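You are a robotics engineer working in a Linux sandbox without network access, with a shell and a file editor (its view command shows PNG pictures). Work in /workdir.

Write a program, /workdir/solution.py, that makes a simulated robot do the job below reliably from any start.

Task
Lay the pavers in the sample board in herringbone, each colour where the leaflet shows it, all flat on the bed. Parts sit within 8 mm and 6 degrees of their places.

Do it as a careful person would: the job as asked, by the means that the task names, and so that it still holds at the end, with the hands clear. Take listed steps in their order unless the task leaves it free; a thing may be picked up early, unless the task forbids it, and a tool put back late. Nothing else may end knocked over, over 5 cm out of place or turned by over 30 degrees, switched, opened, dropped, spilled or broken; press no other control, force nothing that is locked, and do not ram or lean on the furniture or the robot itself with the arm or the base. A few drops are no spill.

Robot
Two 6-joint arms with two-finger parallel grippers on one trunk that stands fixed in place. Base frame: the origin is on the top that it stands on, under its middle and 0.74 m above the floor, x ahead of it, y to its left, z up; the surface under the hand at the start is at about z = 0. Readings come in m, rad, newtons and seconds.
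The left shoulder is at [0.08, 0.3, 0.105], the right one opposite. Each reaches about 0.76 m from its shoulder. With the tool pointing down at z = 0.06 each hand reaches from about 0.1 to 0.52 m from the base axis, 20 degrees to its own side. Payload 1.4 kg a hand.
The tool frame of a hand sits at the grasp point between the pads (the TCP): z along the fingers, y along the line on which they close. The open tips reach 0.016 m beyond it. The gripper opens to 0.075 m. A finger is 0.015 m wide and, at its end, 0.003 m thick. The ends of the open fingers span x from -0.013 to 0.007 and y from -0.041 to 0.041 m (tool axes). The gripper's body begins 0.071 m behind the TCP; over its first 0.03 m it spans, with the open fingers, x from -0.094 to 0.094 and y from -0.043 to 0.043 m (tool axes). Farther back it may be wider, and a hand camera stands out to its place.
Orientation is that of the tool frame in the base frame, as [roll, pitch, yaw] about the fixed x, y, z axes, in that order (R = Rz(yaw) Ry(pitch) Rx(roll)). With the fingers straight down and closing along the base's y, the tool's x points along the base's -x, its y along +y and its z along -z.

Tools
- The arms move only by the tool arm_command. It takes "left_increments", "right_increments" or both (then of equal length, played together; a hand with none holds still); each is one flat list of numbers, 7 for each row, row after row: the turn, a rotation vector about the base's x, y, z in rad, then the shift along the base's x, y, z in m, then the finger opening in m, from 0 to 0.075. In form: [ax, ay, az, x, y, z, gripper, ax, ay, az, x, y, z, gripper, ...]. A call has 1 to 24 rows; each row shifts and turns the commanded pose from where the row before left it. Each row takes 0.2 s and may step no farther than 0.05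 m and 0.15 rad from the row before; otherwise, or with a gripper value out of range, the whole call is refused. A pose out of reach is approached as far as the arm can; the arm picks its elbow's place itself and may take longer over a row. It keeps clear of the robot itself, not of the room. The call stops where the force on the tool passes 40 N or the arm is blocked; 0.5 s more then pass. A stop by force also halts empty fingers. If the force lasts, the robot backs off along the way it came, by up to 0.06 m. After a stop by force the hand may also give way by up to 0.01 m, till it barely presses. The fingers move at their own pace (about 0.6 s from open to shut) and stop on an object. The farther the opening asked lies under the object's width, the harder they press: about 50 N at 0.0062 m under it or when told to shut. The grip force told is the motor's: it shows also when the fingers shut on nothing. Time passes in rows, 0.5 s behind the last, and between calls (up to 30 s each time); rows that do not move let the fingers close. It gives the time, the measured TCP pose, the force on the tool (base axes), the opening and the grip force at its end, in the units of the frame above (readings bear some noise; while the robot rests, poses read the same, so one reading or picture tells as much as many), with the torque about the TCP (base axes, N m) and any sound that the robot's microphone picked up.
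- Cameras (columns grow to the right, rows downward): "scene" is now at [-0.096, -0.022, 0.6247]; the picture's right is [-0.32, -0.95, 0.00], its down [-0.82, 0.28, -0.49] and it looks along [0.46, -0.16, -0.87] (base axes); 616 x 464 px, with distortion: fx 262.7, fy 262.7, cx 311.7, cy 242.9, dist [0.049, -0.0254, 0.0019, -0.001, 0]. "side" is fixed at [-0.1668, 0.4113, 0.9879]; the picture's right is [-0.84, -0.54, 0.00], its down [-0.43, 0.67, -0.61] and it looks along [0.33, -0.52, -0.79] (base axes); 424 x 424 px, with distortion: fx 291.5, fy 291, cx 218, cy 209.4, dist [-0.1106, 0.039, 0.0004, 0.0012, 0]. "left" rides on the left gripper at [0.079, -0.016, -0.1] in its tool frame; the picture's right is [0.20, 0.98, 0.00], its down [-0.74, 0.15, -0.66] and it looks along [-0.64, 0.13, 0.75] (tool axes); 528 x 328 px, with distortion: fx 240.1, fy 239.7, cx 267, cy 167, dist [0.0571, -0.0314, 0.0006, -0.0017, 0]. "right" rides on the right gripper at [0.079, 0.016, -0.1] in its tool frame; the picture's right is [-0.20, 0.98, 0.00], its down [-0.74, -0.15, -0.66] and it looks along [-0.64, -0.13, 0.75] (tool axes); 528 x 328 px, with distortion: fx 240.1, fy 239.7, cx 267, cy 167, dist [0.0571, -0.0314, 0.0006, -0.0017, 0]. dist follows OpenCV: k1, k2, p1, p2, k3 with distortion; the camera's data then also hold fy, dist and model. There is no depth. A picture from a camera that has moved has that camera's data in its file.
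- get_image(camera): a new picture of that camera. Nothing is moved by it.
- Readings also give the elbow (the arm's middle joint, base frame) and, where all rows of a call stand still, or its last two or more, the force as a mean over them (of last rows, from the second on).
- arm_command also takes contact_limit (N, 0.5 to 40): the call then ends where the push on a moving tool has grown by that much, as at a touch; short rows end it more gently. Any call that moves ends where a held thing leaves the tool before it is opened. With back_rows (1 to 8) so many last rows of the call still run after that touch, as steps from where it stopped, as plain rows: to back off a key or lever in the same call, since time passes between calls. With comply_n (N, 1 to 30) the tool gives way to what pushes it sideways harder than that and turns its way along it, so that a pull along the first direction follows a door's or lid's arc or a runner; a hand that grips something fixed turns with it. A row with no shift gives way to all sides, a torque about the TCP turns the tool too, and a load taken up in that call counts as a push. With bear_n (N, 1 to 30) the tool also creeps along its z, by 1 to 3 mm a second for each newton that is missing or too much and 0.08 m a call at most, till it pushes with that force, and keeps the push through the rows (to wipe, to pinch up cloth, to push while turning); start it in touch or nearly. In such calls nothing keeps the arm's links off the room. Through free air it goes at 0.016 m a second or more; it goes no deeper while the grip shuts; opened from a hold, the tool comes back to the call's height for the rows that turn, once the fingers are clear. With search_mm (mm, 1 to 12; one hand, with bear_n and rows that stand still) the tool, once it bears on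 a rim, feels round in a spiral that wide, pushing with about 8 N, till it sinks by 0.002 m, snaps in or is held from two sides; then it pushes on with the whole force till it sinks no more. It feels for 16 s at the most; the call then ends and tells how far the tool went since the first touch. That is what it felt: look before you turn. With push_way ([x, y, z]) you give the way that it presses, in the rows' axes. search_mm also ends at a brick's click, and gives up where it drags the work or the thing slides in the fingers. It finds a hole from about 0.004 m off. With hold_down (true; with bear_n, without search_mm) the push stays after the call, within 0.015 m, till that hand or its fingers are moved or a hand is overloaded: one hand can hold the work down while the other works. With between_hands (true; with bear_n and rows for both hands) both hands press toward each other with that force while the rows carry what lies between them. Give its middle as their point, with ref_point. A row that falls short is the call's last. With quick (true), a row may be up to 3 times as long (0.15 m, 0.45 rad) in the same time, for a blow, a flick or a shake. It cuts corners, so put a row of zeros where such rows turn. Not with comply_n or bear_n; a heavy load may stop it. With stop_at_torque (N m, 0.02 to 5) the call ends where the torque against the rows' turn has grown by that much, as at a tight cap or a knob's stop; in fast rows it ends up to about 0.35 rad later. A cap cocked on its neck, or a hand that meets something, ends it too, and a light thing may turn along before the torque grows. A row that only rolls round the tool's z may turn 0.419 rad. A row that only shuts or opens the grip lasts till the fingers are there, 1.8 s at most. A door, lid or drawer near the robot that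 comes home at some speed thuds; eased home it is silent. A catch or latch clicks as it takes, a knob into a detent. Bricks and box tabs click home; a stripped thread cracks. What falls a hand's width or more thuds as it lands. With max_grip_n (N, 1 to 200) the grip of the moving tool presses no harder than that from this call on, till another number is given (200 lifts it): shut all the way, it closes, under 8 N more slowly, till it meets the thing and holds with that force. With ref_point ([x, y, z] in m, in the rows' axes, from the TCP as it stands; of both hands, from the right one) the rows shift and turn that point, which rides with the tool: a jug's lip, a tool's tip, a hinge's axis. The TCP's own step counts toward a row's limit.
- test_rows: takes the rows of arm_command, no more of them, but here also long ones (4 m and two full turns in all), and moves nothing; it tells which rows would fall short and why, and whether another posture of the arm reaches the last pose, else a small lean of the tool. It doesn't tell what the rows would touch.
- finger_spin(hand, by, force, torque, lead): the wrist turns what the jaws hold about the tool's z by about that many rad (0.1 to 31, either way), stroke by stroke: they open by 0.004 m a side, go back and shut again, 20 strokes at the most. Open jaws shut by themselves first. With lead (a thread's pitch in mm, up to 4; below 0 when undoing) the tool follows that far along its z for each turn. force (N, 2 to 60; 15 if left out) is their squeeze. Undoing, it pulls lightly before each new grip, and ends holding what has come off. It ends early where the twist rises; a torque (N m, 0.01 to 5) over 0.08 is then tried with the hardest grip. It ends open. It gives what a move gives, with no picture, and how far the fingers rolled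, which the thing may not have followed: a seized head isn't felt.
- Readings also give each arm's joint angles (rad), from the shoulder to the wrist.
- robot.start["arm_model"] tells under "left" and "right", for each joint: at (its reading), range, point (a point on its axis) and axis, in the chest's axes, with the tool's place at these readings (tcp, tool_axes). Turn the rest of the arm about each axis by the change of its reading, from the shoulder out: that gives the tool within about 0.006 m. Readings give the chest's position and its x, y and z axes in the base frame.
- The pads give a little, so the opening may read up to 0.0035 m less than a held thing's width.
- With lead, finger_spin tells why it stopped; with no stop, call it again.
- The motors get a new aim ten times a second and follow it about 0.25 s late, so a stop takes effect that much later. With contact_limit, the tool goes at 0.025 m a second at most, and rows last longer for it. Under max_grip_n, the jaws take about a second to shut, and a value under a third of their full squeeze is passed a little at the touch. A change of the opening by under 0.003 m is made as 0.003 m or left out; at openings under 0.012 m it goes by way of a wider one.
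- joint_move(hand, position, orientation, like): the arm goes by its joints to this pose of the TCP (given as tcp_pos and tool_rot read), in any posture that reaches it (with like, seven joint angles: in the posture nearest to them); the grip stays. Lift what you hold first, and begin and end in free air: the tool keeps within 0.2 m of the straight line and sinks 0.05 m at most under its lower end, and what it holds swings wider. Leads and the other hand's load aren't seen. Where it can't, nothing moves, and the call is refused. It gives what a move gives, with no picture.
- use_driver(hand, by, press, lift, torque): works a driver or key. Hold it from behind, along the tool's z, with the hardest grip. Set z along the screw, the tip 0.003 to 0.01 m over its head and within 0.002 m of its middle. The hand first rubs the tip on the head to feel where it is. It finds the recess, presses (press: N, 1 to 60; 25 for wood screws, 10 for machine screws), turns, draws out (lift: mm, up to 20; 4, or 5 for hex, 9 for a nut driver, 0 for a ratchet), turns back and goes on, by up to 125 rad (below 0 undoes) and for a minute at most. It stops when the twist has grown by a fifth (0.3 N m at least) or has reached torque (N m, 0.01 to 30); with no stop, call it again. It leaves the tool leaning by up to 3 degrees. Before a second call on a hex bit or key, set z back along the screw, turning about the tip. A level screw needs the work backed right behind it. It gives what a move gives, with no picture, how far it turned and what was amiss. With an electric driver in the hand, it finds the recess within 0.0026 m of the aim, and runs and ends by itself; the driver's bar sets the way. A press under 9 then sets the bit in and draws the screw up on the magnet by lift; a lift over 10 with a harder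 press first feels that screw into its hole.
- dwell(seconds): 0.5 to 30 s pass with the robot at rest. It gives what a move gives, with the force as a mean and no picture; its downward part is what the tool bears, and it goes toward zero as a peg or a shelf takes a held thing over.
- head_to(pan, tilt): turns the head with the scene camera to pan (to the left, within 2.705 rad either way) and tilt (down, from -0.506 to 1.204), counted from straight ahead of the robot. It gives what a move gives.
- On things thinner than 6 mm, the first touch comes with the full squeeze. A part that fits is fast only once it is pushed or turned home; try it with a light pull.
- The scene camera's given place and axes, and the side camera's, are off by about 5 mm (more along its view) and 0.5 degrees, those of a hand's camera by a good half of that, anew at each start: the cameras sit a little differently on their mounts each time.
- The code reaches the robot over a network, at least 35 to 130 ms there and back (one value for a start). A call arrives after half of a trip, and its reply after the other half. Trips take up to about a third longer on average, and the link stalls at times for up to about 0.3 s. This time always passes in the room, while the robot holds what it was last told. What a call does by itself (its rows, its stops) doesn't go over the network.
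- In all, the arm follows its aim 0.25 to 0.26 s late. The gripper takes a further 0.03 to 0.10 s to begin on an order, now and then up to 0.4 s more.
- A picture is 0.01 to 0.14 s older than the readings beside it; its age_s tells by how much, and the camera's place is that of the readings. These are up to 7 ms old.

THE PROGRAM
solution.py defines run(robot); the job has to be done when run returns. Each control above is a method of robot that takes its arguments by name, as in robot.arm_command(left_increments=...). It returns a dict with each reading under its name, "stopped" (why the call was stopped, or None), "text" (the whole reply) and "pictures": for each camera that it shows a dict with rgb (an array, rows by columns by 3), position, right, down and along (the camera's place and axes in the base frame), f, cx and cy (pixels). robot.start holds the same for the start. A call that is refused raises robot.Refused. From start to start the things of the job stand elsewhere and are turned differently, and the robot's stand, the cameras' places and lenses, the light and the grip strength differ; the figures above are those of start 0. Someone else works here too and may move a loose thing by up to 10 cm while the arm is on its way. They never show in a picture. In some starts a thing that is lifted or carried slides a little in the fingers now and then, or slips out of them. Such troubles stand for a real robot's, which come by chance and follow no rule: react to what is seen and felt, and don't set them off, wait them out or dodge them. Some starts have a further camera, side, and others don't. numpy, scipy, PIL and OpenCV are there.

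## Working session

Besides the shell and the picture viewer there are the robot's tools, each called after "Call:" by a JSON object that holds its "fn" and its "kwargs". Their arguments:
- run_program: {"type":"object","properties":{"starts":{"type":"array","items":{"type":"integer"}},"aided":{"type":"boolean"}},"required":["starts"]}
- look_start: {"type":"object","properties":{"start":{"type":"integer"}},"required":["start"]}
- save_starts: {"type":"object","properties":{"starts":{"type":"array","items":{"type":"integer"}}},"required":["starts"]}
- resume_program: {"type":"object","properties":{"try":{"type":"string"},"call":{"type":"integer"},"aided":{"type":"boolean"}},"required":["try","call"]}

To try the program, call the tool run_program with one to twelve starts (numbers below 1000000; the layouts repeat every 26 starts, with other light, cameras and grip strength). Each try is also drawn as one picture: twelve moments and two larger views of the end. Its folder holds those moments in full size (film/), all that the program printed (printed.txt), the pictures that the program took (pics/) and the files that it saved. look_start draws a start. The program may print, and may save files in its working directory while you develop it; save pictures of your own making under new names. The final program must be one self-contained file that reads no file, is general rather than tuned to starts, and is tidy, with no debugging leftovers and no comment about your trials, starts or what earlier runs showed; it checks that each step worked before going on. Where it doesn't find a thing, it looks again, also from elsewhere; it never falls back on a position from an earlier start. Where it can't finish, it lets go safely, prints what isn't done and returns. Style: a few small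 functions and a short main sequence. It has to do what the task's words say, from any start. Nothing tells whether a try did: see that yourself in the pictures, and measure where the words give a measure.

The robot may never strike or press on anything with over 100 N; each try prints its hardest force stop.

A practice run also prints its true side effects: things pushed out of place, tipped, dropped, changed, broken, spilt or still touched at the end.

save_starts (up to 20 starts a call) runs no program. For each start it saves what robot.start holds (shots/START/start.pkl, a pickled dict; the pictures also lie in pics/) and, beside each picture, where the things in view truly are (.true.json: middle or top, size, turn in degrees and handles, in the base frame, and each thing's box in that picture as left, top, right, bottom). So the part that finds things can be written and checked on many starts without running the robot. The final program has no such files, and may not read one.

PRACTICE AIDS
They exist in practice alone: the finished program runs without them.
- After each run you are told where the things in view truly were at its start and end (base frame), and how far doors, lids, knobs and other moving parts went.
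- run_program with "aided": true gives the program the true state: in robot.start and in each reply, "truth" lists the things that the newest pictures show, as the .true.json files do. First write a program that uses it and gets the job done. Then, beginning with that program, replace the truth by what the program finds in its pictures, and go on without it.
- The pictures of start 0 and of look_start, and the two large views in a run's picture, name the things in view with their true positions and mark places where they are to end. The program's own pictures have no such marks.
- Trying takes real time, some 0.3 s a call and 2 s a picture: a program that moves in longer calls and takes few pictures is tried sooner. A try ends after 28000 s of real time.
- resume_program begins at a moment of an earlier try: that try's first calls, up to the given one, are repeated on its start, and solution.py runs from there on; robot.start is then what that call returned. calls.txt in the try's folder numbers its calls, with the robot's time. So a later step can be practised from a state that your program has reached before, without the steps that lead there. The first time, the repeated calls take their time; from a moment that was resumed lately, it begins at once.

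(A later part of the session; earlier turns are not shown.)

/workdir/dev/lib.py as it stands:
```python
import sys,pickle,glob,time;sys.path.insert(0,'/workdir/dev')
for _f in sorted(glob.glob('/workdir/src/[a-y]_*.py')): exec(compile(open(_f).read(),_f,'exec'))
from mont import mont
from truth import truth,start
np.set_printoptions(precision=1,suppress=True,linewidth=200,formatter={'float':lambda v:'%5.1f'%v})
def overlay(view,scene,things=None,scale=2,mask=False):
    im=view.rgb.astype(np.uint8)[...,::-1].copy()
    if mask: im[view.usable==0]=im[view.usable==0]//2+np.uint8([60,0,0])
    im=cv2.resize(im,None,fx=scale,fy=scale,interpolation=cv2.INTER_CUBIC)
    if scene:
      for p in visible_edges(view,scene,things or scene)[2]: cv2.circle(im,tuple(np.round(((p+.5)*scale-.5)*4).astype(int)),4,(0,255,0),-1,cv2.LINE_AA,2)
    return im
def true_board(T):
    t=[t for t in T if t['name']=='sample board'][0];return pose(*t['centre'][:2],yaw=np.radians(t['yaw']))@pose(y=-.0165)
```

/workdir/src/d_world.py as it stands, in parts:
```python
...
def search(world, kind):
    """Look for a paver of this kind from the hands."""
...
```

```bash
cd /workdir && awk '$1>=640 && $1<=800' runs/021_start21/trace.txt | cut -c1-220 | grep -v "align held" | head -150
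```

```text
 640  849.6   go True tip [481.0 -61.4  18.2] err [  0.7   0.6   1.7] F [0.0, -0.8, 3.1]
 641  849.6   align cam [  0.2  -0.1   0.4  -0.2  -0.3  -0.1] 0.71 sd [  0.7   0.7   0.4   0.5   0.4   0.5]
 645  855.0 picked hold [ -0.9   0.6   5.5   0.1  25.4  -0.0] tips [  2.4   0.6  -4.3] bias [ -0.9   0.3   0.8   2.2   1.6   0.0] [ 16.3   0.0   1.5]
 650  863.8   align cam [ -5.7  -0.2   0.9  -0.2  -0.2  -0.6] 0.82 0.00 0.59 0.46 0.00 0.00 0.59 0.86 0.62 0.49 0.81 sd [  0.3   0.4   0.1   0.1   0.2   0.1]
 651  867.6   go True tip [302.7 179.1  64.2] err [  6.1   1.2  -2.5] F [-1.7, -4.9, -3.3]
 652  867.6   align cam [ -0.1  -0.4  -0.3   0.0  -0.1   0.1] 0.86 0.80 0.48 0.46 0.00 0.00 0.50 0.86 0.63 0.52 0.80 sd [  0.2   0.3   0.1   0.1   0.1   0.1]
 652  867.6 lower 49 err [ -1.5   5.9  46.4   0.0  -1.5  -0.0] miss 5.9 aim [ 26.2 -52.5] lag [-6, 12, -24, 0, -47, 3]
 653  869.8   go True tip [298.0 178.1  59.0] err [  1.6   0.2   0.0] F [-0.7, -5.8, -3.8]
 654  869.8   align cam [  2.1   1.2   1.3  -0.3   0.0   0.1] 0.87 0.27 0.71 0.42 0.00 0.00 0.40 0.86 0.60 0.51 0.78 sd [  0.2   0.2   0.1   0.1   0.1   0.1]
 654  869.8 lower 41 err [  1.3   4.1  40.8  -0.1  -2.3  -0.6] miss 4.3 aim [ 26.1 -52.7] lag [4, 16, -35, 7, -47, -9]
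 655  871.7   go True tip [298.0 181.9  63.0] err [  1.7   3.9   4.1] F [-0.2, -3.2, -2.9]
 656  871.7   align cam [ -0.2   0.2   0.0   0.0   0.1   0.0] 0.88 0.64 0.78 0.42 0.00 0.00 0.46 0.88 0.60 0.57 0.84 sd [  0.2   0.2   0.1   0.1   0.1   0.1]
 656  871.7 lower 41 err [ -3.6   1.6  45.0   0.1  -1.4  -0.4] miss 3.6 aim [ 26.0 -52.8] lag [6, 6, -17, -6, -48, -6]
 657  873.5   go True tip [297.0 181.7  61.9] err [  0.9   3.5   2.9] F [-0.3, -1.7, -2.7]
 658  873.5   align cam [  0.1   0.2  -0.0  -0.0   0.0   0.1] 0.86 0.64 0.84 0.39 0.00 0.00 0.47 0.87 0.61 0.56 0.85 sd [  0.2   0.2   0.1   0.1   0.1   0.0]
 658  873.5 lower 41 err [ -3.2   1.0  44.0   0.1  -1.6  -0.3] miss 3.1 aim [ 25.9 -52.9] lag [5, 11, -22, 3, -30, 6]
 659  875.3   go True tip [297.2 181.7  61.6] err [  0.2   3.5   2.7] F [-0.3, -0.4, -2.3]
 660  875.3   align cam [ -0.3  -0.2  -0.1  -0.0   0.0  -0.0] 0.88 0.46 0.83 0.32 0.00 0.00 0.66 0.87 0.60 0.56 0.87 sd [  0.2   0.2   0.1   0.1   0.1   0.1]
 660  875.3 lower 41 err [ -3.5  -0.1  43.6   0.1  -2.0   0.0] miss 3.1 aim [ 25.8 -52.0] lag [5, 5, -3, -7, -49, 2]
 661  877.0   go True tip [297.3 178.7  57.5] err [ -0.5   0.4  -1.5] F [0.5, -1.1, -3.0]
 662  877.0   align cam [ -0.0  -0.4  -0.1  -0.0   0.0  -0.1] 0.86 0.09 0.80 0.20 0.00 0.00 0.47 0.87 0.62 0.52 0.85 sd [  0.2   0.2   0.1   0.1   0.1   0.1]
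 662  877.0 lower 41 err [ -0.5  -0.6  39.6   0.3  -2.9   0.0] miss 0.5 aim [ 25.7 -51.3] lag [5, 11, -22, -2, -50, -13]
 663  879.2   go True tip [300.3 186.0  56.6] err [  1.2   8.7   6.6] F [-0.2, 1.3, 0.3]
 664  879.2   align cam [  0.3   0.2   0.3   0.0   0.0  -0.1] 0.86 0.74 0.85 0.30 0.00 0.00 0.55 0.87 0.60 0.53 0.85 sd [  0.2   0.2   0.1   0.1   0.1   0.1]
 664  879.2 lower 32 err [ -8.4   1.8  38.5   1.9  -1.1  -0.5] miss 8.6 aim [ 26.7 -50.0] lag [1, 8, 0, -21, -39, -5]
 665  881.6   go True tip [303.3 185.6  56.3] err [  4.2   8.3   8.0] F [-0.9, 3.9, 3.9]
 666  881.6   align cam [ -1.6  -0.8  -1.4   0.1   0.1  -0.1] 0.81 0.83 0.69 0.34 0.00 0.00 0.47 0.86 0.60 0.46 0.77 sd [  0.2   0.2   0.1   0.1   0.1   0.1]
 666  881.6 lower 30 err [ -9.0   2.6  38.7   4.3  -1.7  -0.0] miss 8.6 aim [ 26.7 -50.0] lag [-5, 11, 2, 2, 2, 8]
 667  885.0   go True tip [302.1 184.7  54.8] err [  3.0   7.4   7.8] F [-1.0, -1.0, 1.8]
 668  885.0   align cam [  0.9  -1.2  -1.1   0.3   0.2   0.1] 0.86 0.74 0.63 0.39 0.00 0.00 0.59 0.87 0.60 0.53 0.84 sd [  0.2   0.2   0.1   0.1   0.1   0.1]
 668  885.0 lower 29 err [ -8.7   3.5  38.2   1.0  -0.6  -0.4] miss 8.9 aim [ 26.7 -50.0] lag [-14, 17, 13, 39, 32, 12]
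 669  887.3   go True tip [301.7 185.5  55.4] err [  2.6   8.2   6.3] F [-0.6, 1.0, 4.4]
 670  887.3   align cam [  1.0  -0.3  -0.3   0.1   0.2   0.2] 0.87 0.73 0.63 0.39 0.00 0.00 0.58 0.85 0.58 0.48 0.82 sd [  0.2   0.2   0.1   0.1   0.1   0.1]
 670  887.3 lower 31 err [ -8.5   3.6  38.1   1.1  -0.3  -0.4] miss 8.7 aim [ 26.7 -50.0] lag [-15, 17, 42, 54, 40, 14]
 671  890.1   go True tip [302.1 184.0  54.7] err [  3.0   6.7   5.7] F [0.1, 6.9, 6.9]
 672  890.1   align cam [  0.7  -0.3  -0.3  -0.1   0.3  -0.1] 0.87 0.83 0.66 0.35 0.00 0.00 0.50 0.86 0.62 0.45 0.76 sd [  0.2   0.3   0.1   0.1   0.1   0.1]
 672  890.1 lower 31 err [ -7.1   3.7  37.4   1.9   1.4   0.5] miss 7.9 aim [ 26.7 -50.0] lag [-15, 22, 45, 83, 52, 4]
 673  892.7   go True tip [303.0 178.8  53.1] err [  3.9   1.5   6.1] F [-0.9, 5.4, 6.6]
 674  892.7   align cam [  0.6   0.1  -0.4  -0.1   0.2  -0.0] 0.88 0.74 0.56 0.38 0.00 0.00 0.63 0.88 0.60 0.47 0.81 sd [  0.2   0.2   0.1   0.1   0.1   0.1]
 674  892.7 lower 29 err [ -1.4   4.6  35.8   2.7   0.5   0.7] miss 5.6 aim [ 26.7 -50.0] lag [-16, 32, 36, 100, 82, -26]
 675  895.1   go True tip [303.2 178.5  53.4] err [  4.1   1.2   6.4] F [-0.6, 3.7, 6.3]
 676  895.1   align cam [  0.3   0.1  -0.2  -0.0   0.1  -0.0] 0.86 0.55 0.57 0.38 0.00 0.00 0.67 0.87 0.59 0.47 0.80 sd [  0.1   0.2   0.1   0.1   0.1   0.1]
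 676  895.1 lower 29 err [ -1.1   4.6  35.7   2.8   0.5   0.5] miss 5.5 aim [ 26.7 -50.0] lag [-16, 32, 46, 101, 115, -37]
 676  895.1 !! insert False
 679  898.8   align cam [ -2.9  -0.9   3.7  -0.2  -0.9  -0.3] 0.85 0.00 0.29 0.17 0.00 0.00 0.44 0.47 0.62 0.65 0.52 sd [  0.2   0.2   0.1   0.1   0.1   0.1]
 680  902.1   go True tip [296.9 175.0  42.9] err [ -1.0  -2.3   0.8] F [-0.3, 0.7, -1.5]
 681  902.1   align cam [ -0.7   0.7  -1.9  -0.0  -0.0  -0.1] 0.87 0.00 0.48 0.18 0.00 0.00 0.51 0.86 0.62 0.59 0.86 sd [  0.2   0.2   0.1   0.1   0.1   0.1]
 681  902.1 lower 24 err [  3.2  -2.4  26.4   0.4  -2.9  -0.1] miss 4.0 aim [ 26.7 -51.2] lag [-3, 8, -2, 2, -59, -19]
 682  904.0   go True tip [296.9 174.5  44.0] err [ -1.1  -2.8  -1.8] F [-0.5, -1.6, -2.8]
 683  904.0   align cam [ -0.2  -0.3   0.2   0.0   0.0  -0.0] 0.85 0.00 0.85 0.17 0.00 0.00 0.50 0.89 0.62 0.60 0.88 sd [  0.1   0.2   0.1   0.1   0.1   0.1]
 683  904.0 lower 28 err [  2.7  -1.1  25.7   0.9  -2.6  -0.6] miss 3.9 aim [ 26.7 -51.1] lag [-3, 4, 1, -15, -59, -9]
 684  905.8   go True tip [298.0 175.1  43.2] err [ -0.2  -2.2  -1.6] F [-0.6, -4.2, -2.7]
 685  905.8   align cam [  0.1   0.1  -0.3  -0.0   0.0  -0.0] 0.86 0.00 0.85 0.17 0.00 0.00 0.58 0.86 0.62 0.58 0.84 sd [  0.1   0.2   0.1   0.0   0.1   0.1]
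 685  905.8 lower 27 err [  2.6  -0.2  25.5   1.3  -2.9  -0.4] miss 3.5 aim [ 26.7 -50.9] lag [-3, 0, 2, -30, -54, 11]
 686  907.5   go True tip [297.4 177.6  44.1] err [ -0.7   0.2   0.0] F [-0.4, -3.5, -2.7]
 687  907.5   align cam [  0.8   0.4   0.8  -0.1   0.0   0.1] 0.85 0.00 0.85 0.18 0.00 0.00 0.59 0.89 0.61 0.59 0.87 sd [  0.1   0.2   0.1   0.0   0.1   0.1]
 687  907.5 lower 26 err [  0.5   0.5  25.8   1.5  -2.4  -0.3] miss 1.2 aim [ 26.6 -51.0] lag [-1, 1, 1, -33, -53, 11]
 688  909.1   go True tip [298.5 179.8  41.7] err [  0.4   2.3  -2.7] F [0.0, 0.2, -1.9]
 689  909.1   align cam [  0.3   0.5   0.3   0.0  -0.0   0.0] 0.86 0.00 0.87 0.18 0.00 0.00 0.55 0.89 0.61 0.60 0.87 sd [  0.1   0.2   0.1   0.0   0.1   0.1]
 689  909.1 lower 26 err [ -1.6   1.0  23.5   1.6  -2.1   0.1] miss 1.3 aim [ 26.5 -51.0] lag [1, -3, -1, -24, -53, 5]
 690  910.9   go True tip [298.8 179.0  41.2] err [  0.5   1.5  -0.9] F [-1.7, -3.8, -2.8]
 691  910.9   align cam [  0.0  -0.0  -0.2   0.0  -0.0  -0.1] 0.85 0.00 0.85 0.20 0.00 0.00 0.66 0.91 0.64 0.64 0.86 sd [  0.1   0.2   0.1   0.0   0.1   0.1]
 691  910.9 lower 24 err [ -1.4   0.6  23.4   1.6  -1.7  -0.4] miss 1.4 aim [ 26.5 -50.8] lag [2, -3, -2, -22, -53, -13]
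 692  912.6   go True tip [297.7 179.1  39.6] err [ -1.4   1.8   0.5] F [-0.8, -3.4, -1.6]
 693  912.6   align cam [  0.7   0.2   0.5  -0.0  -0.0   0.0] 0.84 0.00 0.85 0.17 0.00 0.00 0.55 0.90 0.61 0.61 0.87 sd [  0.1   0.2   0.1   0.0   0.1   0.1]
 693  912.6 lower 21 err [ -1.4  -0.5  21.4   1.6  -1.8  -0.7] miss 1.7 aim [ 26.7 -50.0] lag [-1, 9, -3, -21, -51, -5]
 694  914.4   go True tip [298.6 178.9  39.4] err [ -0.5   1.6   2.2] F [-1.3, -1.2, -0.3]
 695  914.4   align cam [  0.1   0.0  -0.0  -0.0  -0.1   0.1] 0.85 0.00 0.86 0.19 0.00 0.00 0.61 0.90 0.60 0.65 0.88 sd [  0.1   0.2   0.1   0.0   0.1   0.1]
 695  914.4 lower 19 err [ -1.4  -0.2  21.5   1.7  -1.9  -0.5] miss 1.4 aim [ 26.7 -50.0] lag [-1, 16, -8, -18, -53, 17]
 696  916.1   go True tip [298.9 179.0  39.4] err [ -0.2   1.7   2.3] F [-2.3, -2.5, 0.6]
 697  916.1   align cam [  0.0   0.0  -0.2   0.0  -0.0   0.0] 0.86 0.00 0.84 0.15 0.00 0.00 0.59 0.91 0.66 0.62 0.87 sd [  0.1   0.2   0.1   0.0   0.1   0.1]
 697  916.1 lower 19 err [ -1.4  -0.1  21.6   1.9  -2.2  -0.3] miss 1.2 aim [ 26.7 -50.0] lag [-2, 14, 2, -32, -48, 19]
 698  918.3   go True tip [300.8 178.3  39.2] err [  3.0   1.0   2.3] F [-2.1, 1.7, 4.0]
 699  918.3   align cam [ -1.3  -0.4  -1.2   0.0   0.0  -0.1] 0.85 0.00 0.82 0.10 0.00 0.00 0.60 0.91 0.65 0.59 0.88 sd [  0.1   0.2   0.1   0.0   0.1   0.1]
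 699  918.3 lower 19 err [ -1.2   1.5  21.6   1.8  -2.3  -0.2] miss 2.0 aim [ 26.7 -51.3] lag [-8, 14, 2, -32, 17, 19]
 700  920.4   go True tip [299.0 178.8  39.0] err [  1.2   1.5   2.1] F [-1.8, -4.3, 2.5]
 701  920.4   align cam [  0.2   0.0  -0.2  -0.0   0.0   0.0] 0.85 0.00 0.87 0.14 0.00 0.00 0.59 0.91 0.64 0.61 0.89 sd [  0.1   0.2   0.1   0.0   0.1   0.1]
 701  920.4 lower 19 err [ -1.3   1.4  21.3   1.2  -2.1  -0.2] miss 1.8 aim [ 26.7 -51.3] lag [-11, 15, 3, -32, 34, 20]
 706  926.2   align cam [  1.8   2.3   0.9   0.0  -0.0   0.3] 0.90 0.83 0.83 0.57 0.75 0.00 0.64 0.89 0.53 0.43 0.85 0.81 sd [  0.2   0.3   0.2   0.1   0.1   0.1]
 708  930.7   go True tip [300.7 183.1  46.6] err [  2.0   4.8   9.1] F [0.0, 0.9, 0.6]
 709  930.7   align cam [  1.0  -0.6   0.3  -0.0   0.1  -0.1] 0.85 0.37 0.79 0.55 0.00 0.00 0.61 0.88 0.58 0.44 0.87 0.82 sd [  0.2   0.2   0.1   0.1   0.1   0.1]
 709  930.7   feel [298.7 178.3  33.0] at [301.7 183.7  42.5] [0.0, 0.9, 0.6]
 711  934.1 tamp False 5.5 [0.0, 0.9, 0.6] true(0.299,0.175,0.025,180,tilt 0)
 711  934.1 !! HIGH 5.5
 711  934.1 laid False 1.8,1.5,-0.2 | -0.8,1.3,-0.0 | -1.1,-0.5,0.1 | -1.3,1.4,0.0 | -1.0,1.6,-0.3 | -0.6,0.6,0.1 | 1.6,-2.0,0.1 | -2.7,0.6,0.1 | -1.0,-0.9,0.0 | 3.6,-1.5,1.4 miss 0.6
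 711  934.1 !! not seated
 715  937.5   align cam [ -1.9  -0.8  -0.9   0.0   0.0  -0.2] 0.84 0.92 0.78 0.49 0.57 0.14 0.55 0.74 0.67 0.48 0.82 sd [  0.3   0.4   0.2   0.1   0.1   0.1]
 716  937.5 fallen 0.79 dark(0.299,0.178,0.025,-180) tilt 0 true(0.299,0.175,0.025,180,tilt 0) 0
 716  937.5 fallen 0.79 dark(0.299,0.178,0.025,-180) tilt 0 true(0.299,0.175,0.025,180,tilt 0) 0
 717  937.5   align cam [  0.2  -0.3  -0.5   0.0   0.1   0.0] 0.82 0.86 0.84 0.42 0.53 0.08 0.66 0.79 0.67 0.54 0.81 0.83 sd [  0.2   0.3   0.1   0.1   0.1   0.1]
 720  953.4   go True tip [302.6 192.0  41.3] err [  3.7  14.0   4.2] F [-0.8, 4.4, 2.6]
 721  953.4   align cam [ -0.3  -0.0   1.0  -0.0  -0.2  -0.1] 0.80 0.46 0.75 0.55 0.00 0.00 0.59 0.88 0.58 0.45 0.71 0.73 sd [  0.2   0.2   0.1   0.1   0.1   0.1]
 721  953.4   feel [298.8 178.0  33.0] at [302.7 192.0  36.1] [-0.8, 4.4, 2.6]
 723  956.8 tamp True -0.9 [-0.8, 4.4, 2.6] true(0.299,0.175,0.025,180,tilt 0)
 723  956.8 laid True 1.0,1.4,-0.1 | -0.9,1.3,-0.1 | -0.9,-0.5,-0.1 | -1.1,1.3,-0.0 | -0.7,1.6,-0.2 | -0.6,0.4,0.2 | 1.8,-2.2,0.1 | -2.4,0.5,0.0 | -0.2,-0.9,0.1 | 3.5,-1.6,1.3 | 0.0,1.9,-0.1 miss 1.3
 723  956.8 !! recover True
 723  956.8 ==== FILL 12 ('buff', 2, 3, 0.0, 0.7)
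 728  970.7   test []
 729  970.7   test []
 729  970.7 pick left buff(0.142,0.195,0.013,24) lean 0.60 q [-14.0   6.8 135.8  65.6 -20.7  33.6]
 733  979.5   align cam [  0.2  -0.9  -2.6   0.2   0.1  -0.0] 0.90 sd [  3.7   4.4   2.7   1.0   1.0   1.0]
 735  982.6   go True tip [135.9 195.5  38.8] err [ -0.2   0.3   0.9] F [0.8, 0.4, 1.9]
 736  982.6   align cam [ -0.1   0.2  -0.4   0.4  -0.0   0.1] 0.89 sd [  1.0   1.1   0.8   0.8   0.9   0.8]
 737  984.4   go True tip [136.3 194.9  34.4] err [  0.2  -0.3  16.4] F [0.1, 6.2, 19.9]
 738  984.4   align cam [  0.6   0.3  -0.2   0.2  -0.0   0.1] 0.89 sd [  0.8   0.9   0.6   0.8   0.9   0.7]
 739  986.1   go True tip [133.6 194.0  34.3] err [ -2.9  -1.2  16.3] F [-1.3, 12.7, 34.5]
 740  986.1   align cam [ -0.2  -0.6  -1.3  -0.1  -0.0  -0.0] 0.85 sd [  0.7   0.8   0.6   0.8   0.8   0.7]
 741  987.7 !! STOP  the force on the tool passed its limit at 48 N (the reading
 741  987.7   go False tip [136.3 193.5  39.8] err [  1.1  -1.8  21.8] F [1.1, 1.6, 7.3]
 741  987.7 !! pick failed
 745  991.7   align cam [ -1.0  -2.6  -0.6  -0.4   0.4  -0.5] 0.83 0.00 0.00 0.00 0.00 0.00 0.00 0.00 0.00 0.00 0.40 0.00 sd [  1.5   1.4   1.3   0.3   0.6   0.4]
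 746  991.7 fallen 0.91 buff(0.138,0.194,0.013,24) tilt 0 true(0.139,0.192,0.013,23,tilt 0) 0
 746  991.7 fallen 0.91 buff(0.138,0.194,0.013,24) tilt 0 true(0.139,0.192,0.013,23,tilt 0) 0
 746  991.7 !! recover True
 747  991.7   test []
 748  991.7   test []
 748  991.7 pick left buff(0.138,0.194,0.013,24) lean 0.30 q [-24.0 -11.6 143.1  59.9 -12.3  46.3]
 753 1007.4   align cam [  0.3  -0.4  -1.1   0.1  -0.3   0.1] 0.91 sd [  3.9   4.1   1.3   0.9   0.7   0.9]
 755 1010.6   go True tip [139.2 195.9  35.3] err [ -0.3   0.5   0.5] F [0.0, 0.3, 0.9]
 756 1010.6   align cam [ -0.1  -0.2   0.3   0.1  -0.3   0.0] 0.91 sd [  1.0   1.1   0.6   0.8   0.5   0.8]
 757 1012.3   go True tip [139.3 195.5  14.5] err [ -0.3  -0.0  -0.4] F [0.7, -0.5, 1.0]
 758 1012.3   align cam [ -0.2  -0.1   0.2   0.1  -0.2  -0.0] 0.90 sd [  0.8   0.8   0.4   0.7   0.5   0.7]
 762 1017.7 picked hold [ -0.2  -0.4   1.7  -0.1  17.0  -0.0] tips [ -4.9  -0.7   3.2] bias [  0.1  -0.6   0.3   0.1  -0.0  -0.1] [  3.7   2.9   1.2]
 766 1025.6 slid [ -0.2  -2.7]
 766 1025.6   align cam [  0.8  -2.4   3.1  -0.3  -0.3   0.2] 0.76 0.90 0.83 0.71 0.40 0.55 0.53 0.00 0.54 0.48 0.86 0.81 sd [  0.4   0.2   0.4   0.1   0.2   0.1]
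 768 1030.1   go True tip [268.9 231.8  60.6] err [ -0.6   1.1   0.2] F [0.1, 0.3, -1.4]
 769 1030.1   align cam [ -0.2   0.3  -0.2   0.0   0.1   0.0] 0.92 0.92 0.84 0.71 0.41 0.66 0.57 0.00 0.51 0.32 0.74 0.82 sd [  0.4   0.2   0.3   0.1   0.1   0.1]
 769 1030.1 lower 46 err [ -0.9  -0.3  46.3  -0.7   0.4   0.2] miss 1.1 aim [-26.4 -78.0] lag [-10, 9, 5, 0, 29, 14]
 770 1032.0   go True tip [271.2 228.8  55.5] err [  1.6  -1.9   0.1] F [0.7, 1.0, 0.3]
 771 1032.0   align cam [  0.0   0.1  -0.1   0.0  -0.0  -0.0] 0.90 0.91 0.82 0.74 0.45 0.72 0.59 0.00 0.54 0.47 0.76 0.82 sd [  0.3   0.2   0.3   0.1   0.1   0.1]
 771 1032.0 lower 41 err [  1.9   1.7  41.2   0.2   0.3  -0.2] miss 1.9 aim [-26.4 -78.0] lag [-4, 6, 10, 3, 22, 9]
 772 1034.0   go True tip [270.0 229.7  54.2] err [  0.4  -0.8  -1.2] F [0.6, 0.6, -0.4]
 773 1034.0   align cam [ -0.1  -0.0  -0.2   0.1   0.0   0.1] 0.89 0.91 0.83 0.81 0.42 0.76 0.58 0.00 0.54 0.49 0.69 0.87 sd [  0.3   0.2   0.2   0.1   0.1   0.1]
 773 1034.0 lower 41 err [  0.9   0.3  40.0   0.0   0.5   0.1] miss 0.8 aim [-26.3 -77.9] lag [-3, 4, 11, 5, 23, 11]
 774 1036.2   go True tip [269.8 230.0  47.0] err [ -1.8  -0.3  -1.1] F [0.4, 0.0, -1.0]
 775 1036.2   align cam [ -0.1   0.1  -0.2   0.0   0.1   0.1] 0.90 0.91 0.84 0.88 0.42 0.63 0.59 0.00 0.58 0.32 0.53 0.84 sd [  0.3   0.2   0.2   0.1   0.1   0.1]
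 775 1036.2 lower 34 err [  0.4  -1.6  32.9   0.1   0.4   0.2] miss 1.7 aim [-26.0 -76.0] lag [-5, 10, 7, 4, 31, 11]
 776 1038.2   go True tip [272.1 230.9  44.0] err [  0.6   0.7   0.6] F [-1.3, 0.4, -0.1]
 777 1038.2   align cam [ -0.7  -0.4  -0.4  -0.0  -0.0  -0.0] 0.90 0.91 0.84 0.89 0.41 0.61 0.56 0.00 0.56 0.34 0.17 0.87 sd [  0.3   0.1   0.2   0.1   0.1   0.1]
 777 1038.2 lower 29 err [  0.1   0.2  29.7   0.3   0.7  -0.1] miss 0.3 aim [-26.0 -76.0] lag [4, 6, 10, 0, 23, -14]
 778 1040.1   go True tip [270.7 229.4  39.3] err [  0.4  -0.9  -0.1] F [-0.6, -0.5, -0.7]
 779 1040.1   align cam [  0.9   0.6   0.3   0.1   0.1  -0.1] 0.90 0.91 0.85 0.90 0.61 0.59 0.54 0.00 0.63 0.31 0.00 0.87 sd [  0.2   0.1   0.2   0.1   0.1   0.1]
 779 1040.1 lower 25 err [ -0.2   1.0  24.9   0.4   0.7   0.0] miss 1.1 aim [-26.0 -77.3] lag [-4, 3, 14, -1, 24, 11]
 784 1045.8   align cam [  0.4  -0.1   0.2  -0.1  -0.1   0.0] 0.65 0.91 0.82 0.88 0.50 0.48 0.68 0.00 0.45 0.53 0.90 0.84 0.64 sd [  0.3   0.2   0.4   0.1   0.1   0.1]
 787 1051.8   go True tip [270.6 230.4  40.4] err [ -0.8   1.2   4.8] F [1.0, -0.6, 5.4]
 788 1051.8   align cam [  0.0   0.1   0.3  -0.1   0.3   0.0] 0.74 0.90 0.86 0.91 0.60 0.58 0.61 0.00 0.66 0.43 0.00 0.84 0.59 sd [  0.3   0.2   0.3   0.1   0.1   0.1]
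 788 1051.8   feel [271.4 229.1  33.0] at [270.7 230.6  37.5] [1.0, -0.6, 5.4]
 790 1055.1 tamp True 0.5 [1.0, -0.6, 5.4] true(0.272,0.226,0.025,-90,tilt 0)
 790 1055.1 laid True 1.2,1.6,-0.2 | -0.5,2.0,0.3 | -1.0,0.3,0.4 | -1.7,1.9,-0.1 | 0.8,2.3,-0.1 | -1.3,1.5,-0.1 | 1.8,-2.2,0.1 | -2.7,2.3,-0.1 | 1.5,-0.7,-0.2 | 2.7,-1.2,1.0 | -0.1,2.7,-0.0 | 1.4,1.6,0.3 miss 1.5
 790 1055.1 ==== FILL 13 ('buff', 5, 2, 0.3, 1.3)
```

```bash
cd /workdir && cat dev/pics.py; ls runs/021_start21 | head -20; ls runs/021_start21/film; python dev/pics.py runs/021_start21 733 746 3 0.8
```

```text
exec(open('dev/lib.py').read())
# pics.py run lo hi cols scale
L=pickle.load(open(sys.argv[1]+'/log.pkl','rb'));ims=[];lab=[]
for n in range(int(sys.argv[2]),int(sys.argv[3])+1):
    if L[n][0]=='get_image': ims.append(list(L[n][2]['pictures'].values())[0]['rgb'][...,::-1].copy());lab.append(n)
mont(ims,'/tmp/a.png',int(sys.argv[4]),float(sys.argv[5]),lab)
align.pkl
calls.txt
clear0024.png
film
film.png
log.pkl
ov0031c.jpg
ov0033c.jpg
ov0035c.jpg
ov0039h.jpg
ov0044c.jpg
ov0044h.jpg
ov0047c.jpg
ov0047h.jpg
ov0049c.jpg
ov0049h.jpg
ov0051c.jpg
ov0051h.jpg
ov0053c.jpg
ov0053h.jpg
00_0s.png
01_32s.png
02_84s.png
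03_123s.png
04_193s.png
05_302s.png
06_469s.png
07_613s.png
08_760s.png
09_890s.png
10_1096s.png
11_1298s.png
```

```bash
cd /workdir && cat > dev/f1.py <<'E'
import re,glob,sys,numpy as np
F=[]
for d in sorted(glob.glob('runs/021_*')):
    for l in open(d+'/trace.txt'):
        m=re.search(r'^\s*(\d+).*  go (\w+) tip \[(.*?)\] err \[(.*?)\] F \[(.*?)\]',l)
        if m:
            f=np.array(m[5].split(','),float);F.append((np.linalg.norm(f),d,m[1],m[3],m[4],m[5]))
a=np.array([f[0] for f in F]);print(len(a),np.quantile(a,[.5,.9,.99,.999]))
for f in sorted(F,reverse=True)[:30]:print(f)
E
python dev/f1.py
```

```text
2541 [ 2.28910463  5.40925133  8.26933553 13.56110575]
(np.float64(36.78627461431777), 'runs/021_start21', '739', '133.6 194.0  34.3', ' -2.9  -1.2  16.3', '-1.3, 12.7, 34.5')
(np.float64(20.8437040854067), 'runs/021_start21', '737', '136.3 194.9  34.4', '  0.2  -0.3  16.4', '0.1, 6.2, 19.9')
(np.float64(14.244648117801999), 'runs/021_start0', '209', '138.8 -204.8  21.2', ' -2.6   0.0   3.2', '-0.3, 3.1, 13.9')
(np.float64(12.97882891481354), 'runs/021_start0', '207', '138.0 -204.8  21.5', ' -3.3   0.1   3.5', '-0.5, 3.8, 12.4')
(np.float64(12.009163168181201), 'runs/021_start5', '156', '229.4 -273.6  41.9', '  0.9  -1.8   3.2', '2.7, 0.2, 11.7')
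(np.float64(10.325211862233141), 'runs/021_start5', '154', '229.3 -273.2  42.0', '  0.7  -1.3   3.3', '1.6, -0.1, 10.2')
(np.float64(10.012492197250394), 'runs/021_start2', '599', '311.0 -203.8  40.3', ' -0.5   0.8   3.3', '0.5, 0.0, 10.0')
(np.float64(9.758585963140357), 'runs/021_start21', '671', '302.1 184.0  54.7', '  3.0   6.7   5.7', '0.1, 6.9, 6.9')
(np.float64(9.553009996854394), 'runs/021_start5', '165', '230.5 -270.5  41.4', ' -0.5  -0.0   6.8', '0.1, 1.7, 9.4')
(np.float64(9.434511116109833), 'runs/021_start0', '736', '269.3 -298.7  39.8', ' -1.3  -0.2   4.2', '0.7, -0.4, 9.4')
(np.float64(9.33862944976403), 'runs/021_start2', '361', '413.9 -311.1  39.1', ' -2.7   1.4   3.8', '0.6, -0.6, 9.3')
(np.float64(9.26228913390205), 'runs/021_start5', '477', '263.7 -343.6  39.9', ' -0.3   1.1   5.0', '1.7, 0.3, 9.1')
(np.float64(9.222797840135064), 'runs/021_start5', '565', '388.0 -304.1  41.3', ' -1.3  -0.0   4.2', '0.9, 1.2, 9.1')
(np.float64(9.1804139340228), 'runs/021_start6', '666', '164.4  36.7  40.6', '  0.4   1.2   5.6', '0.2, 1.8, 9.0')
(np.float64(9.055385138137417), 'runs/021_start21', '879', '321.1  74.5  40.3', ' -1.5   1.1   4.9', '0.8, -0.6, 9.0')
(np.float64(8.969949832635633), 'runs/021_start2', '424', '438.9 -436.5  39.3', ' -1.1   3.0   2.2', '0.5, 1.0, 8.9')
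(np.float64(8.945948803788227), 'runs/021_start5', '345', '306.3 -286.4  40.9', ' -2.8  -1.0   5.0', '0.9, 0.1, 8.9')
(np.float64(8.89606654651369), 'runs/021_start19', '491', '394.7 -18.4  42.0', ' -0.7   0.5   4.8', '2.5, -2.0, 8.3')
(np.float64(8.812491134747315), 'runs/021_start11', '722', '179.1 -354.2  17.3', ' -1.8  -3.1  -0.6', '2.9, -8.3, -0.6')
(np.float64(8.794316346368262), 'runs/021_start5', '397', '433.5 -247.0  41.0', ' -2.1  -1.0   3.7', '2.9, 0.2, 8.3')
(np.float64(8.789766777338292), 'runs/021_start21', '951', '269.3 101.0  37.7', ' -0.9   0.7   0.8', '-3.4, -0.3, 8.1')
(np.float64(8.714355971613738), 'runs/021_start1', '533', '478.1 -154.3  38.9', ' -1.2  -0.9   3.1', '2.3, -0.3, 8.4')
(np.float64(8.574963556773872), 'runs/021_start21', '673', '303.0 178.8  53.1', '  3.9   1.5   6.1', '-0.9, 5.4, 6.6')
(np.float64(8.488227141164403), 'runs/021_start21', '495', '320.4 258.5  39.2', ' -1.0   1.3   4.7', '0.7, -1.0, 8.4')
(np.float64(8.30963296421689), 'runs/021_start5', '920', '423.0 -376.1  39.4', ' -1.4   0.5   3.3', '0.9, -1.0, 8.2')
(np.float64(8.277076778670112), 'runs/021_start21', '279', '425.8 154.8  38.4', ' -1.4   0.9   3.8', '2.1, -1.3, 7.9')
(np.float64(8.257723657279893), 'runs/021_start6', '183', '289.8  95.2  41.5', ' -1.3   0.9   4.2', '0.7, 2.3, 7.9')
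(np.float64(8.189627586160436), 'runs/021_start11', '181', '421.3 -157.2  39.3', ' -1.0  -0.5   3.4', '2.1, 0.5, 7.9')
(np.float64(8.149233092751736), 'runs/021_start2', '649', '386.8 -386.5  38.7', ' -0.1   0.9   3.8', '2.6, 0.6, 7.7')
(np.float64(8.031811750782012), 'runs/021_start12', '709', '321.7 220.6  37.3', ' -1.1   0.3   2.6', '2.1, -0.9, 7.7')
```

View /tmp/a.png

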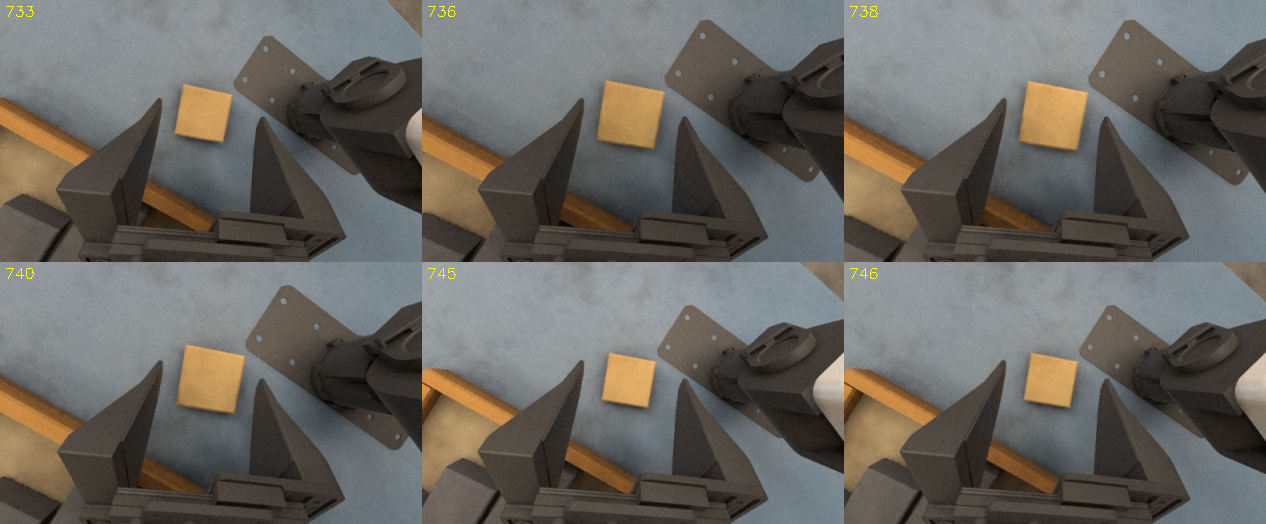

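```bash
cd /workdir && awk '$1>=195 && $1<=216' runs/021_start0/trace.txt | cut -c1-220 | grep -v "align held"; echo; awk '$1>=20 && $1<=40' runs/021_start0/trace.txt | cut -c1-220 | grep -v "align held"; echo;  awk '$1>=350 && $1<=364' runs/021_start0/trace.txt | cut -c1-220 | grep -v "align held"; python - <<'E'
import pickle
L=pickle.load(open('runs/021_start21/log.pkl','rb'))
for n in (735,737,739,741):
    print(n,L[n][0],{k:v for k,v in L[n][2].items() if k.startswith('left') or k=='stopped'})
E
```

```text
 195  251.7   test []
 195  251.7 pick right buff(0.144,-0.207,0.013,-29) lean 0.60 q [  7.6   7.4 135.9  67.8  21.3 -35.1]
 199  258.1   align cam [  0.0   0.1  -1.4  -0.0   0.0   0.1] 0.91 sd [  3.3   4.0   2.3   0.9   0.9   0.9]
 201  261.2   go True tip [141.1 -204.4  36.9] err [  0.4   0.3  -1.0] F [-0.1, -0.9, -0.2]
 202  261.2   align cam [  0.4  -0.1   0.5   0.0  -0.0  -0.1] 0.88 sd [  1.0   1.1   0.7   0.8   0.8   0.8]
 203  262.9   go True tip [138.4 -205.4  21.7] err [ -2.3  -0.7   3.8] F [0.6, 0.7, 7.0]
 204  262.9   align cam [  0.5   0.1   0.7   0.0  -0.1   0.0] 0.91 sd [  0.7   0.8   0.6   0.7   0.8   0.7]
 205  264.2   go True tip [137.9 -204.9  21.4] err [ -3.2   0.1   3.4] F [1.3, -0.9, 7.8]
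 206  264.2   align cam [  0.1  -0.1   0.0   0.0  -0.1   0.0] 0.91 sd [  0.6   0.7   0.5   0.7   0.7   0.6]
 207  265.5   go True tip [138.0 -204.8  21.5] err [ -3.3   0.1   3.5] F [-0.5, 3.8, 12.4]
 208  265.5   align cam [  0.1  -0.1  -0.0   0.0  -0.1   0.0] 0.92 sd [  0.6   0.6   0.4   0.6   0.7   0.6]
 209  266.9   go True tip [138.8 -204.8  21.2] err [ -2.6   0.0   3.2] F [-0.3, 3.1, 13.9]
 210  266.9   align cam [  0.4  -0.1  -0.1   0.0   0.0   0.0] 0.90 sd [  0.5   0.6   0.4   0.6   0.7   0.5]
 214  272.4 picked hold [ -2.8   0.1   8.5  -0.1  35.0   0.1] tips [  1.7   1.7   2.5] bias [  1.0  -0.5   0.2  -2.0  -0.9   2.8] [ -4.6  -4.5  -0.4]

  24   33.7 !! survey 14 + 0
  24   33.7 board(0.320,-0.271,0.000,-88) buff(0.240,0.067,0.013,-3) buff(0.144,-0.207,0.013,61) red(0.375,0.025,0.013,29) dark(0.501,0.215,0.013,162) dark(0.551,-0.611,0.013,-4) red(0.107,0.110,0.013,105) red(0.054,-0.1
  24   33.7 ==== FILL 1 ('buff', 0, 0, -0.5, 0.3)
  25   33.7   test []
  26   33.7   test []
  26   33.7 pick right buff(0.240,0.067,0.013,-3) lean -0.00 q [ 58.8  37.2  76.9  66.0  -0.0 -61.4]
  31   55.9   align cam [ -3.1  23.5  -2.3  -4.1  -1.7  -1.7] 0.28 sd [  9.0   8.2   1.6   1.2   1.9   2.2]
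  31   55.9 !! pick failed
  35   59.3   align cam [  1.1  13.7 -10.8  -0.7  -1.0  -2.3] 0.86 sd [  1.7   2.3   2.6   0.4   0.4   0.4]
  36   59.3 fallen 0.58 buff(0.168,0.016,0.013,-6) tilt 0 true(0.166,0.017,0.013,84,tilt 0) 0
  36   59.3 fallen 0.56 buff(0.168,0.016,0.013,-6) tilt 0 true(0.166,0.017,0.013,84,tilt 0) 0
  36   59.3 !! recover True
  37   59.3   test []
  38   59.3   test []
  38   59.3 pick right buff(0.168,0.016,0.013,-6) lean -0.00 q [ 63.0  18.2 108.0  54.8   0.5 -71.5]

 350  433.1   align cam [  5.0  -3.9  -0.2  -0.6  -0.1  -0.1] 0.79 sd [  8.0   8.8   1.5   1.0   0.5   2.0]
 351  435.1   go True tip [507.2 214.9  40.4] err [  2.6  -1.0   5.1] F [-2.4, -0.3, 0.1]
 352  435.1   align cam [ -3.2   2.6   1.5  -0.5  -0.0  -0.0] 0.70 sd [  1.0   1.1   0.4   0.7   0.3   1.0]
 353  436.4   go True tip [503.0 216.3  35.2] err [ -1.6   0.3  -0.2] F [-4.6, 0.1, 0.0]
 354  436.4   align cam [ -0.3   0.1  -0.2  -0.1  -0.0  -0.0] 0.73 sd [  0.8   0.8   0.4   0.6   0.3   0.8]
 356  439.1   go True tip [505.2 215.9  17.5] err [  0.9   0.0   2.1] F [-0.5, 0.1, 1.8]
 357  439.1   align cam [  0.0  -0.3  -0.7  -0.1   0.1   0.0] 0.76 sd [  0.8   0.8   0.3   0.5   0.2   0.6]
 358  440.4   go True tip [504.5 215.9  14.2] err [ -0.0  -0.1  -1.1] F [0.8, -0.1, 1.2]
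 359  440.4   align cam [ -0.2  -0.1  -0.2  -0.1   0.1  -0.0] 0.77 sd [  0.7   0.7   0.3   0.4   0.2   0.6]
 360  441.9   go True tip [504.9 215.8  14.1] err [  0.6  -0.4  -1.2] F [-0.3, 0.3, 1.2]
 361  441.9   align cam [ -0.0  -0.1   0.1  -0.1  -0.0  -0.1] 0.75 sd [  0.6   0.6   0.2   0.4   0.2   0.5]
 362  443.2   go True tip [503.6 215.7  10.8] err [ -0.6  -0.6  -4.5] F [0.8, -0.7, 1.1]
 363  443.2   align cam [  0.1   0.0   0.2  -0.1   0.0   0.0] 0.75 sd [  0.6   0.6   0.2   0.3   0.2   0.5]
 363  443.2 !! pick failed
735 arm_command {'stopped': None, 'left_tcp_pos': [0.1411, 0.1944, 0.0505], 'left_tool_rot': [3.134, -0.6, -2.724], 'left_contact_force': [0.8, 0.4, 1.9], 'left_torque': [0.05, 0.02, -0.03], 'left_opening': 0.075, 'left_finger_force': 0.0, 'left_joint angles': [0.262, 0.052, 0.0, 2.351, 1.232, 1.213, 0.586], 'left_elbow': [0.0927, 0.2908, 0.369], "left joints allow a turn about the tool's z of": [2.094, -0.175]}
737 arm_command {'stopped': None, 'left_tcp_pos': [0.1412, 0.1938, 0.0457], 'left_tool_rot': [-3.135, -0.607, -2.731], 'left_contact_force': [0.1, 6.2, 19.9], 'left_torque': [0.11, -2.35, 0.83], 'left_opening': 0.0743, 'left_finger_force': 0.1, 'left_joint angles': [0.258, 0.066, 0.0, 2.363, 1.208, 1.204, 0.576], 'left_elbow': [0.0961, 0.2899, 0.3679], "left joints allow a turn about the tool's z of": [0.698, -0.698]}
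739 arm_command {'stopped': None, 'left_tcp_pos': [0.1393, 0.193, 0.0448], 'left_tool_rot': [-3.13, -0.639, -2.731], 'left_contact_force': [-1.3, 12.7, 34.5], 'left_torque': [0.3, -4.12, 1.57], 'left_opening': 0.074, 'left_finger_force': 0.1, 'left_joint angles': [0.25, 0.089, 0.0, 2.367, 1.208, 1.187, 0.56], 'left_elbow': [0.102, 0.2889, 0.3681], "left joints allow a turn about the tool's z of": [0.698, -1.047]}
741 arm_command {'stopped': 'stopped in row 5 (left hand): the force on the tool passed its limit at 48 N (the readings are from after the stop); the commanded pose is now the measured one', 'left_tcp_pos': [0.1409, 0.1927, 0.0494], 'left_tool_rot': [-3.129, -0.635, -2.728], 'left_contact_force': [1.1, 1.6, 7.3], 'left_torque': [0.07, -0.93, 0.29], 'left_opening': 0.0748, 'left_finger_force': 0.1, 'left_joint angles': [0.25, 0.079, 0.0, 2.354, 1.227, 1.187, 0.564], 'left_elbow': [0.1, 0.2899, 0.368], "left joints allow a turn about the tool's z of": [0.873, -0.175]}
```

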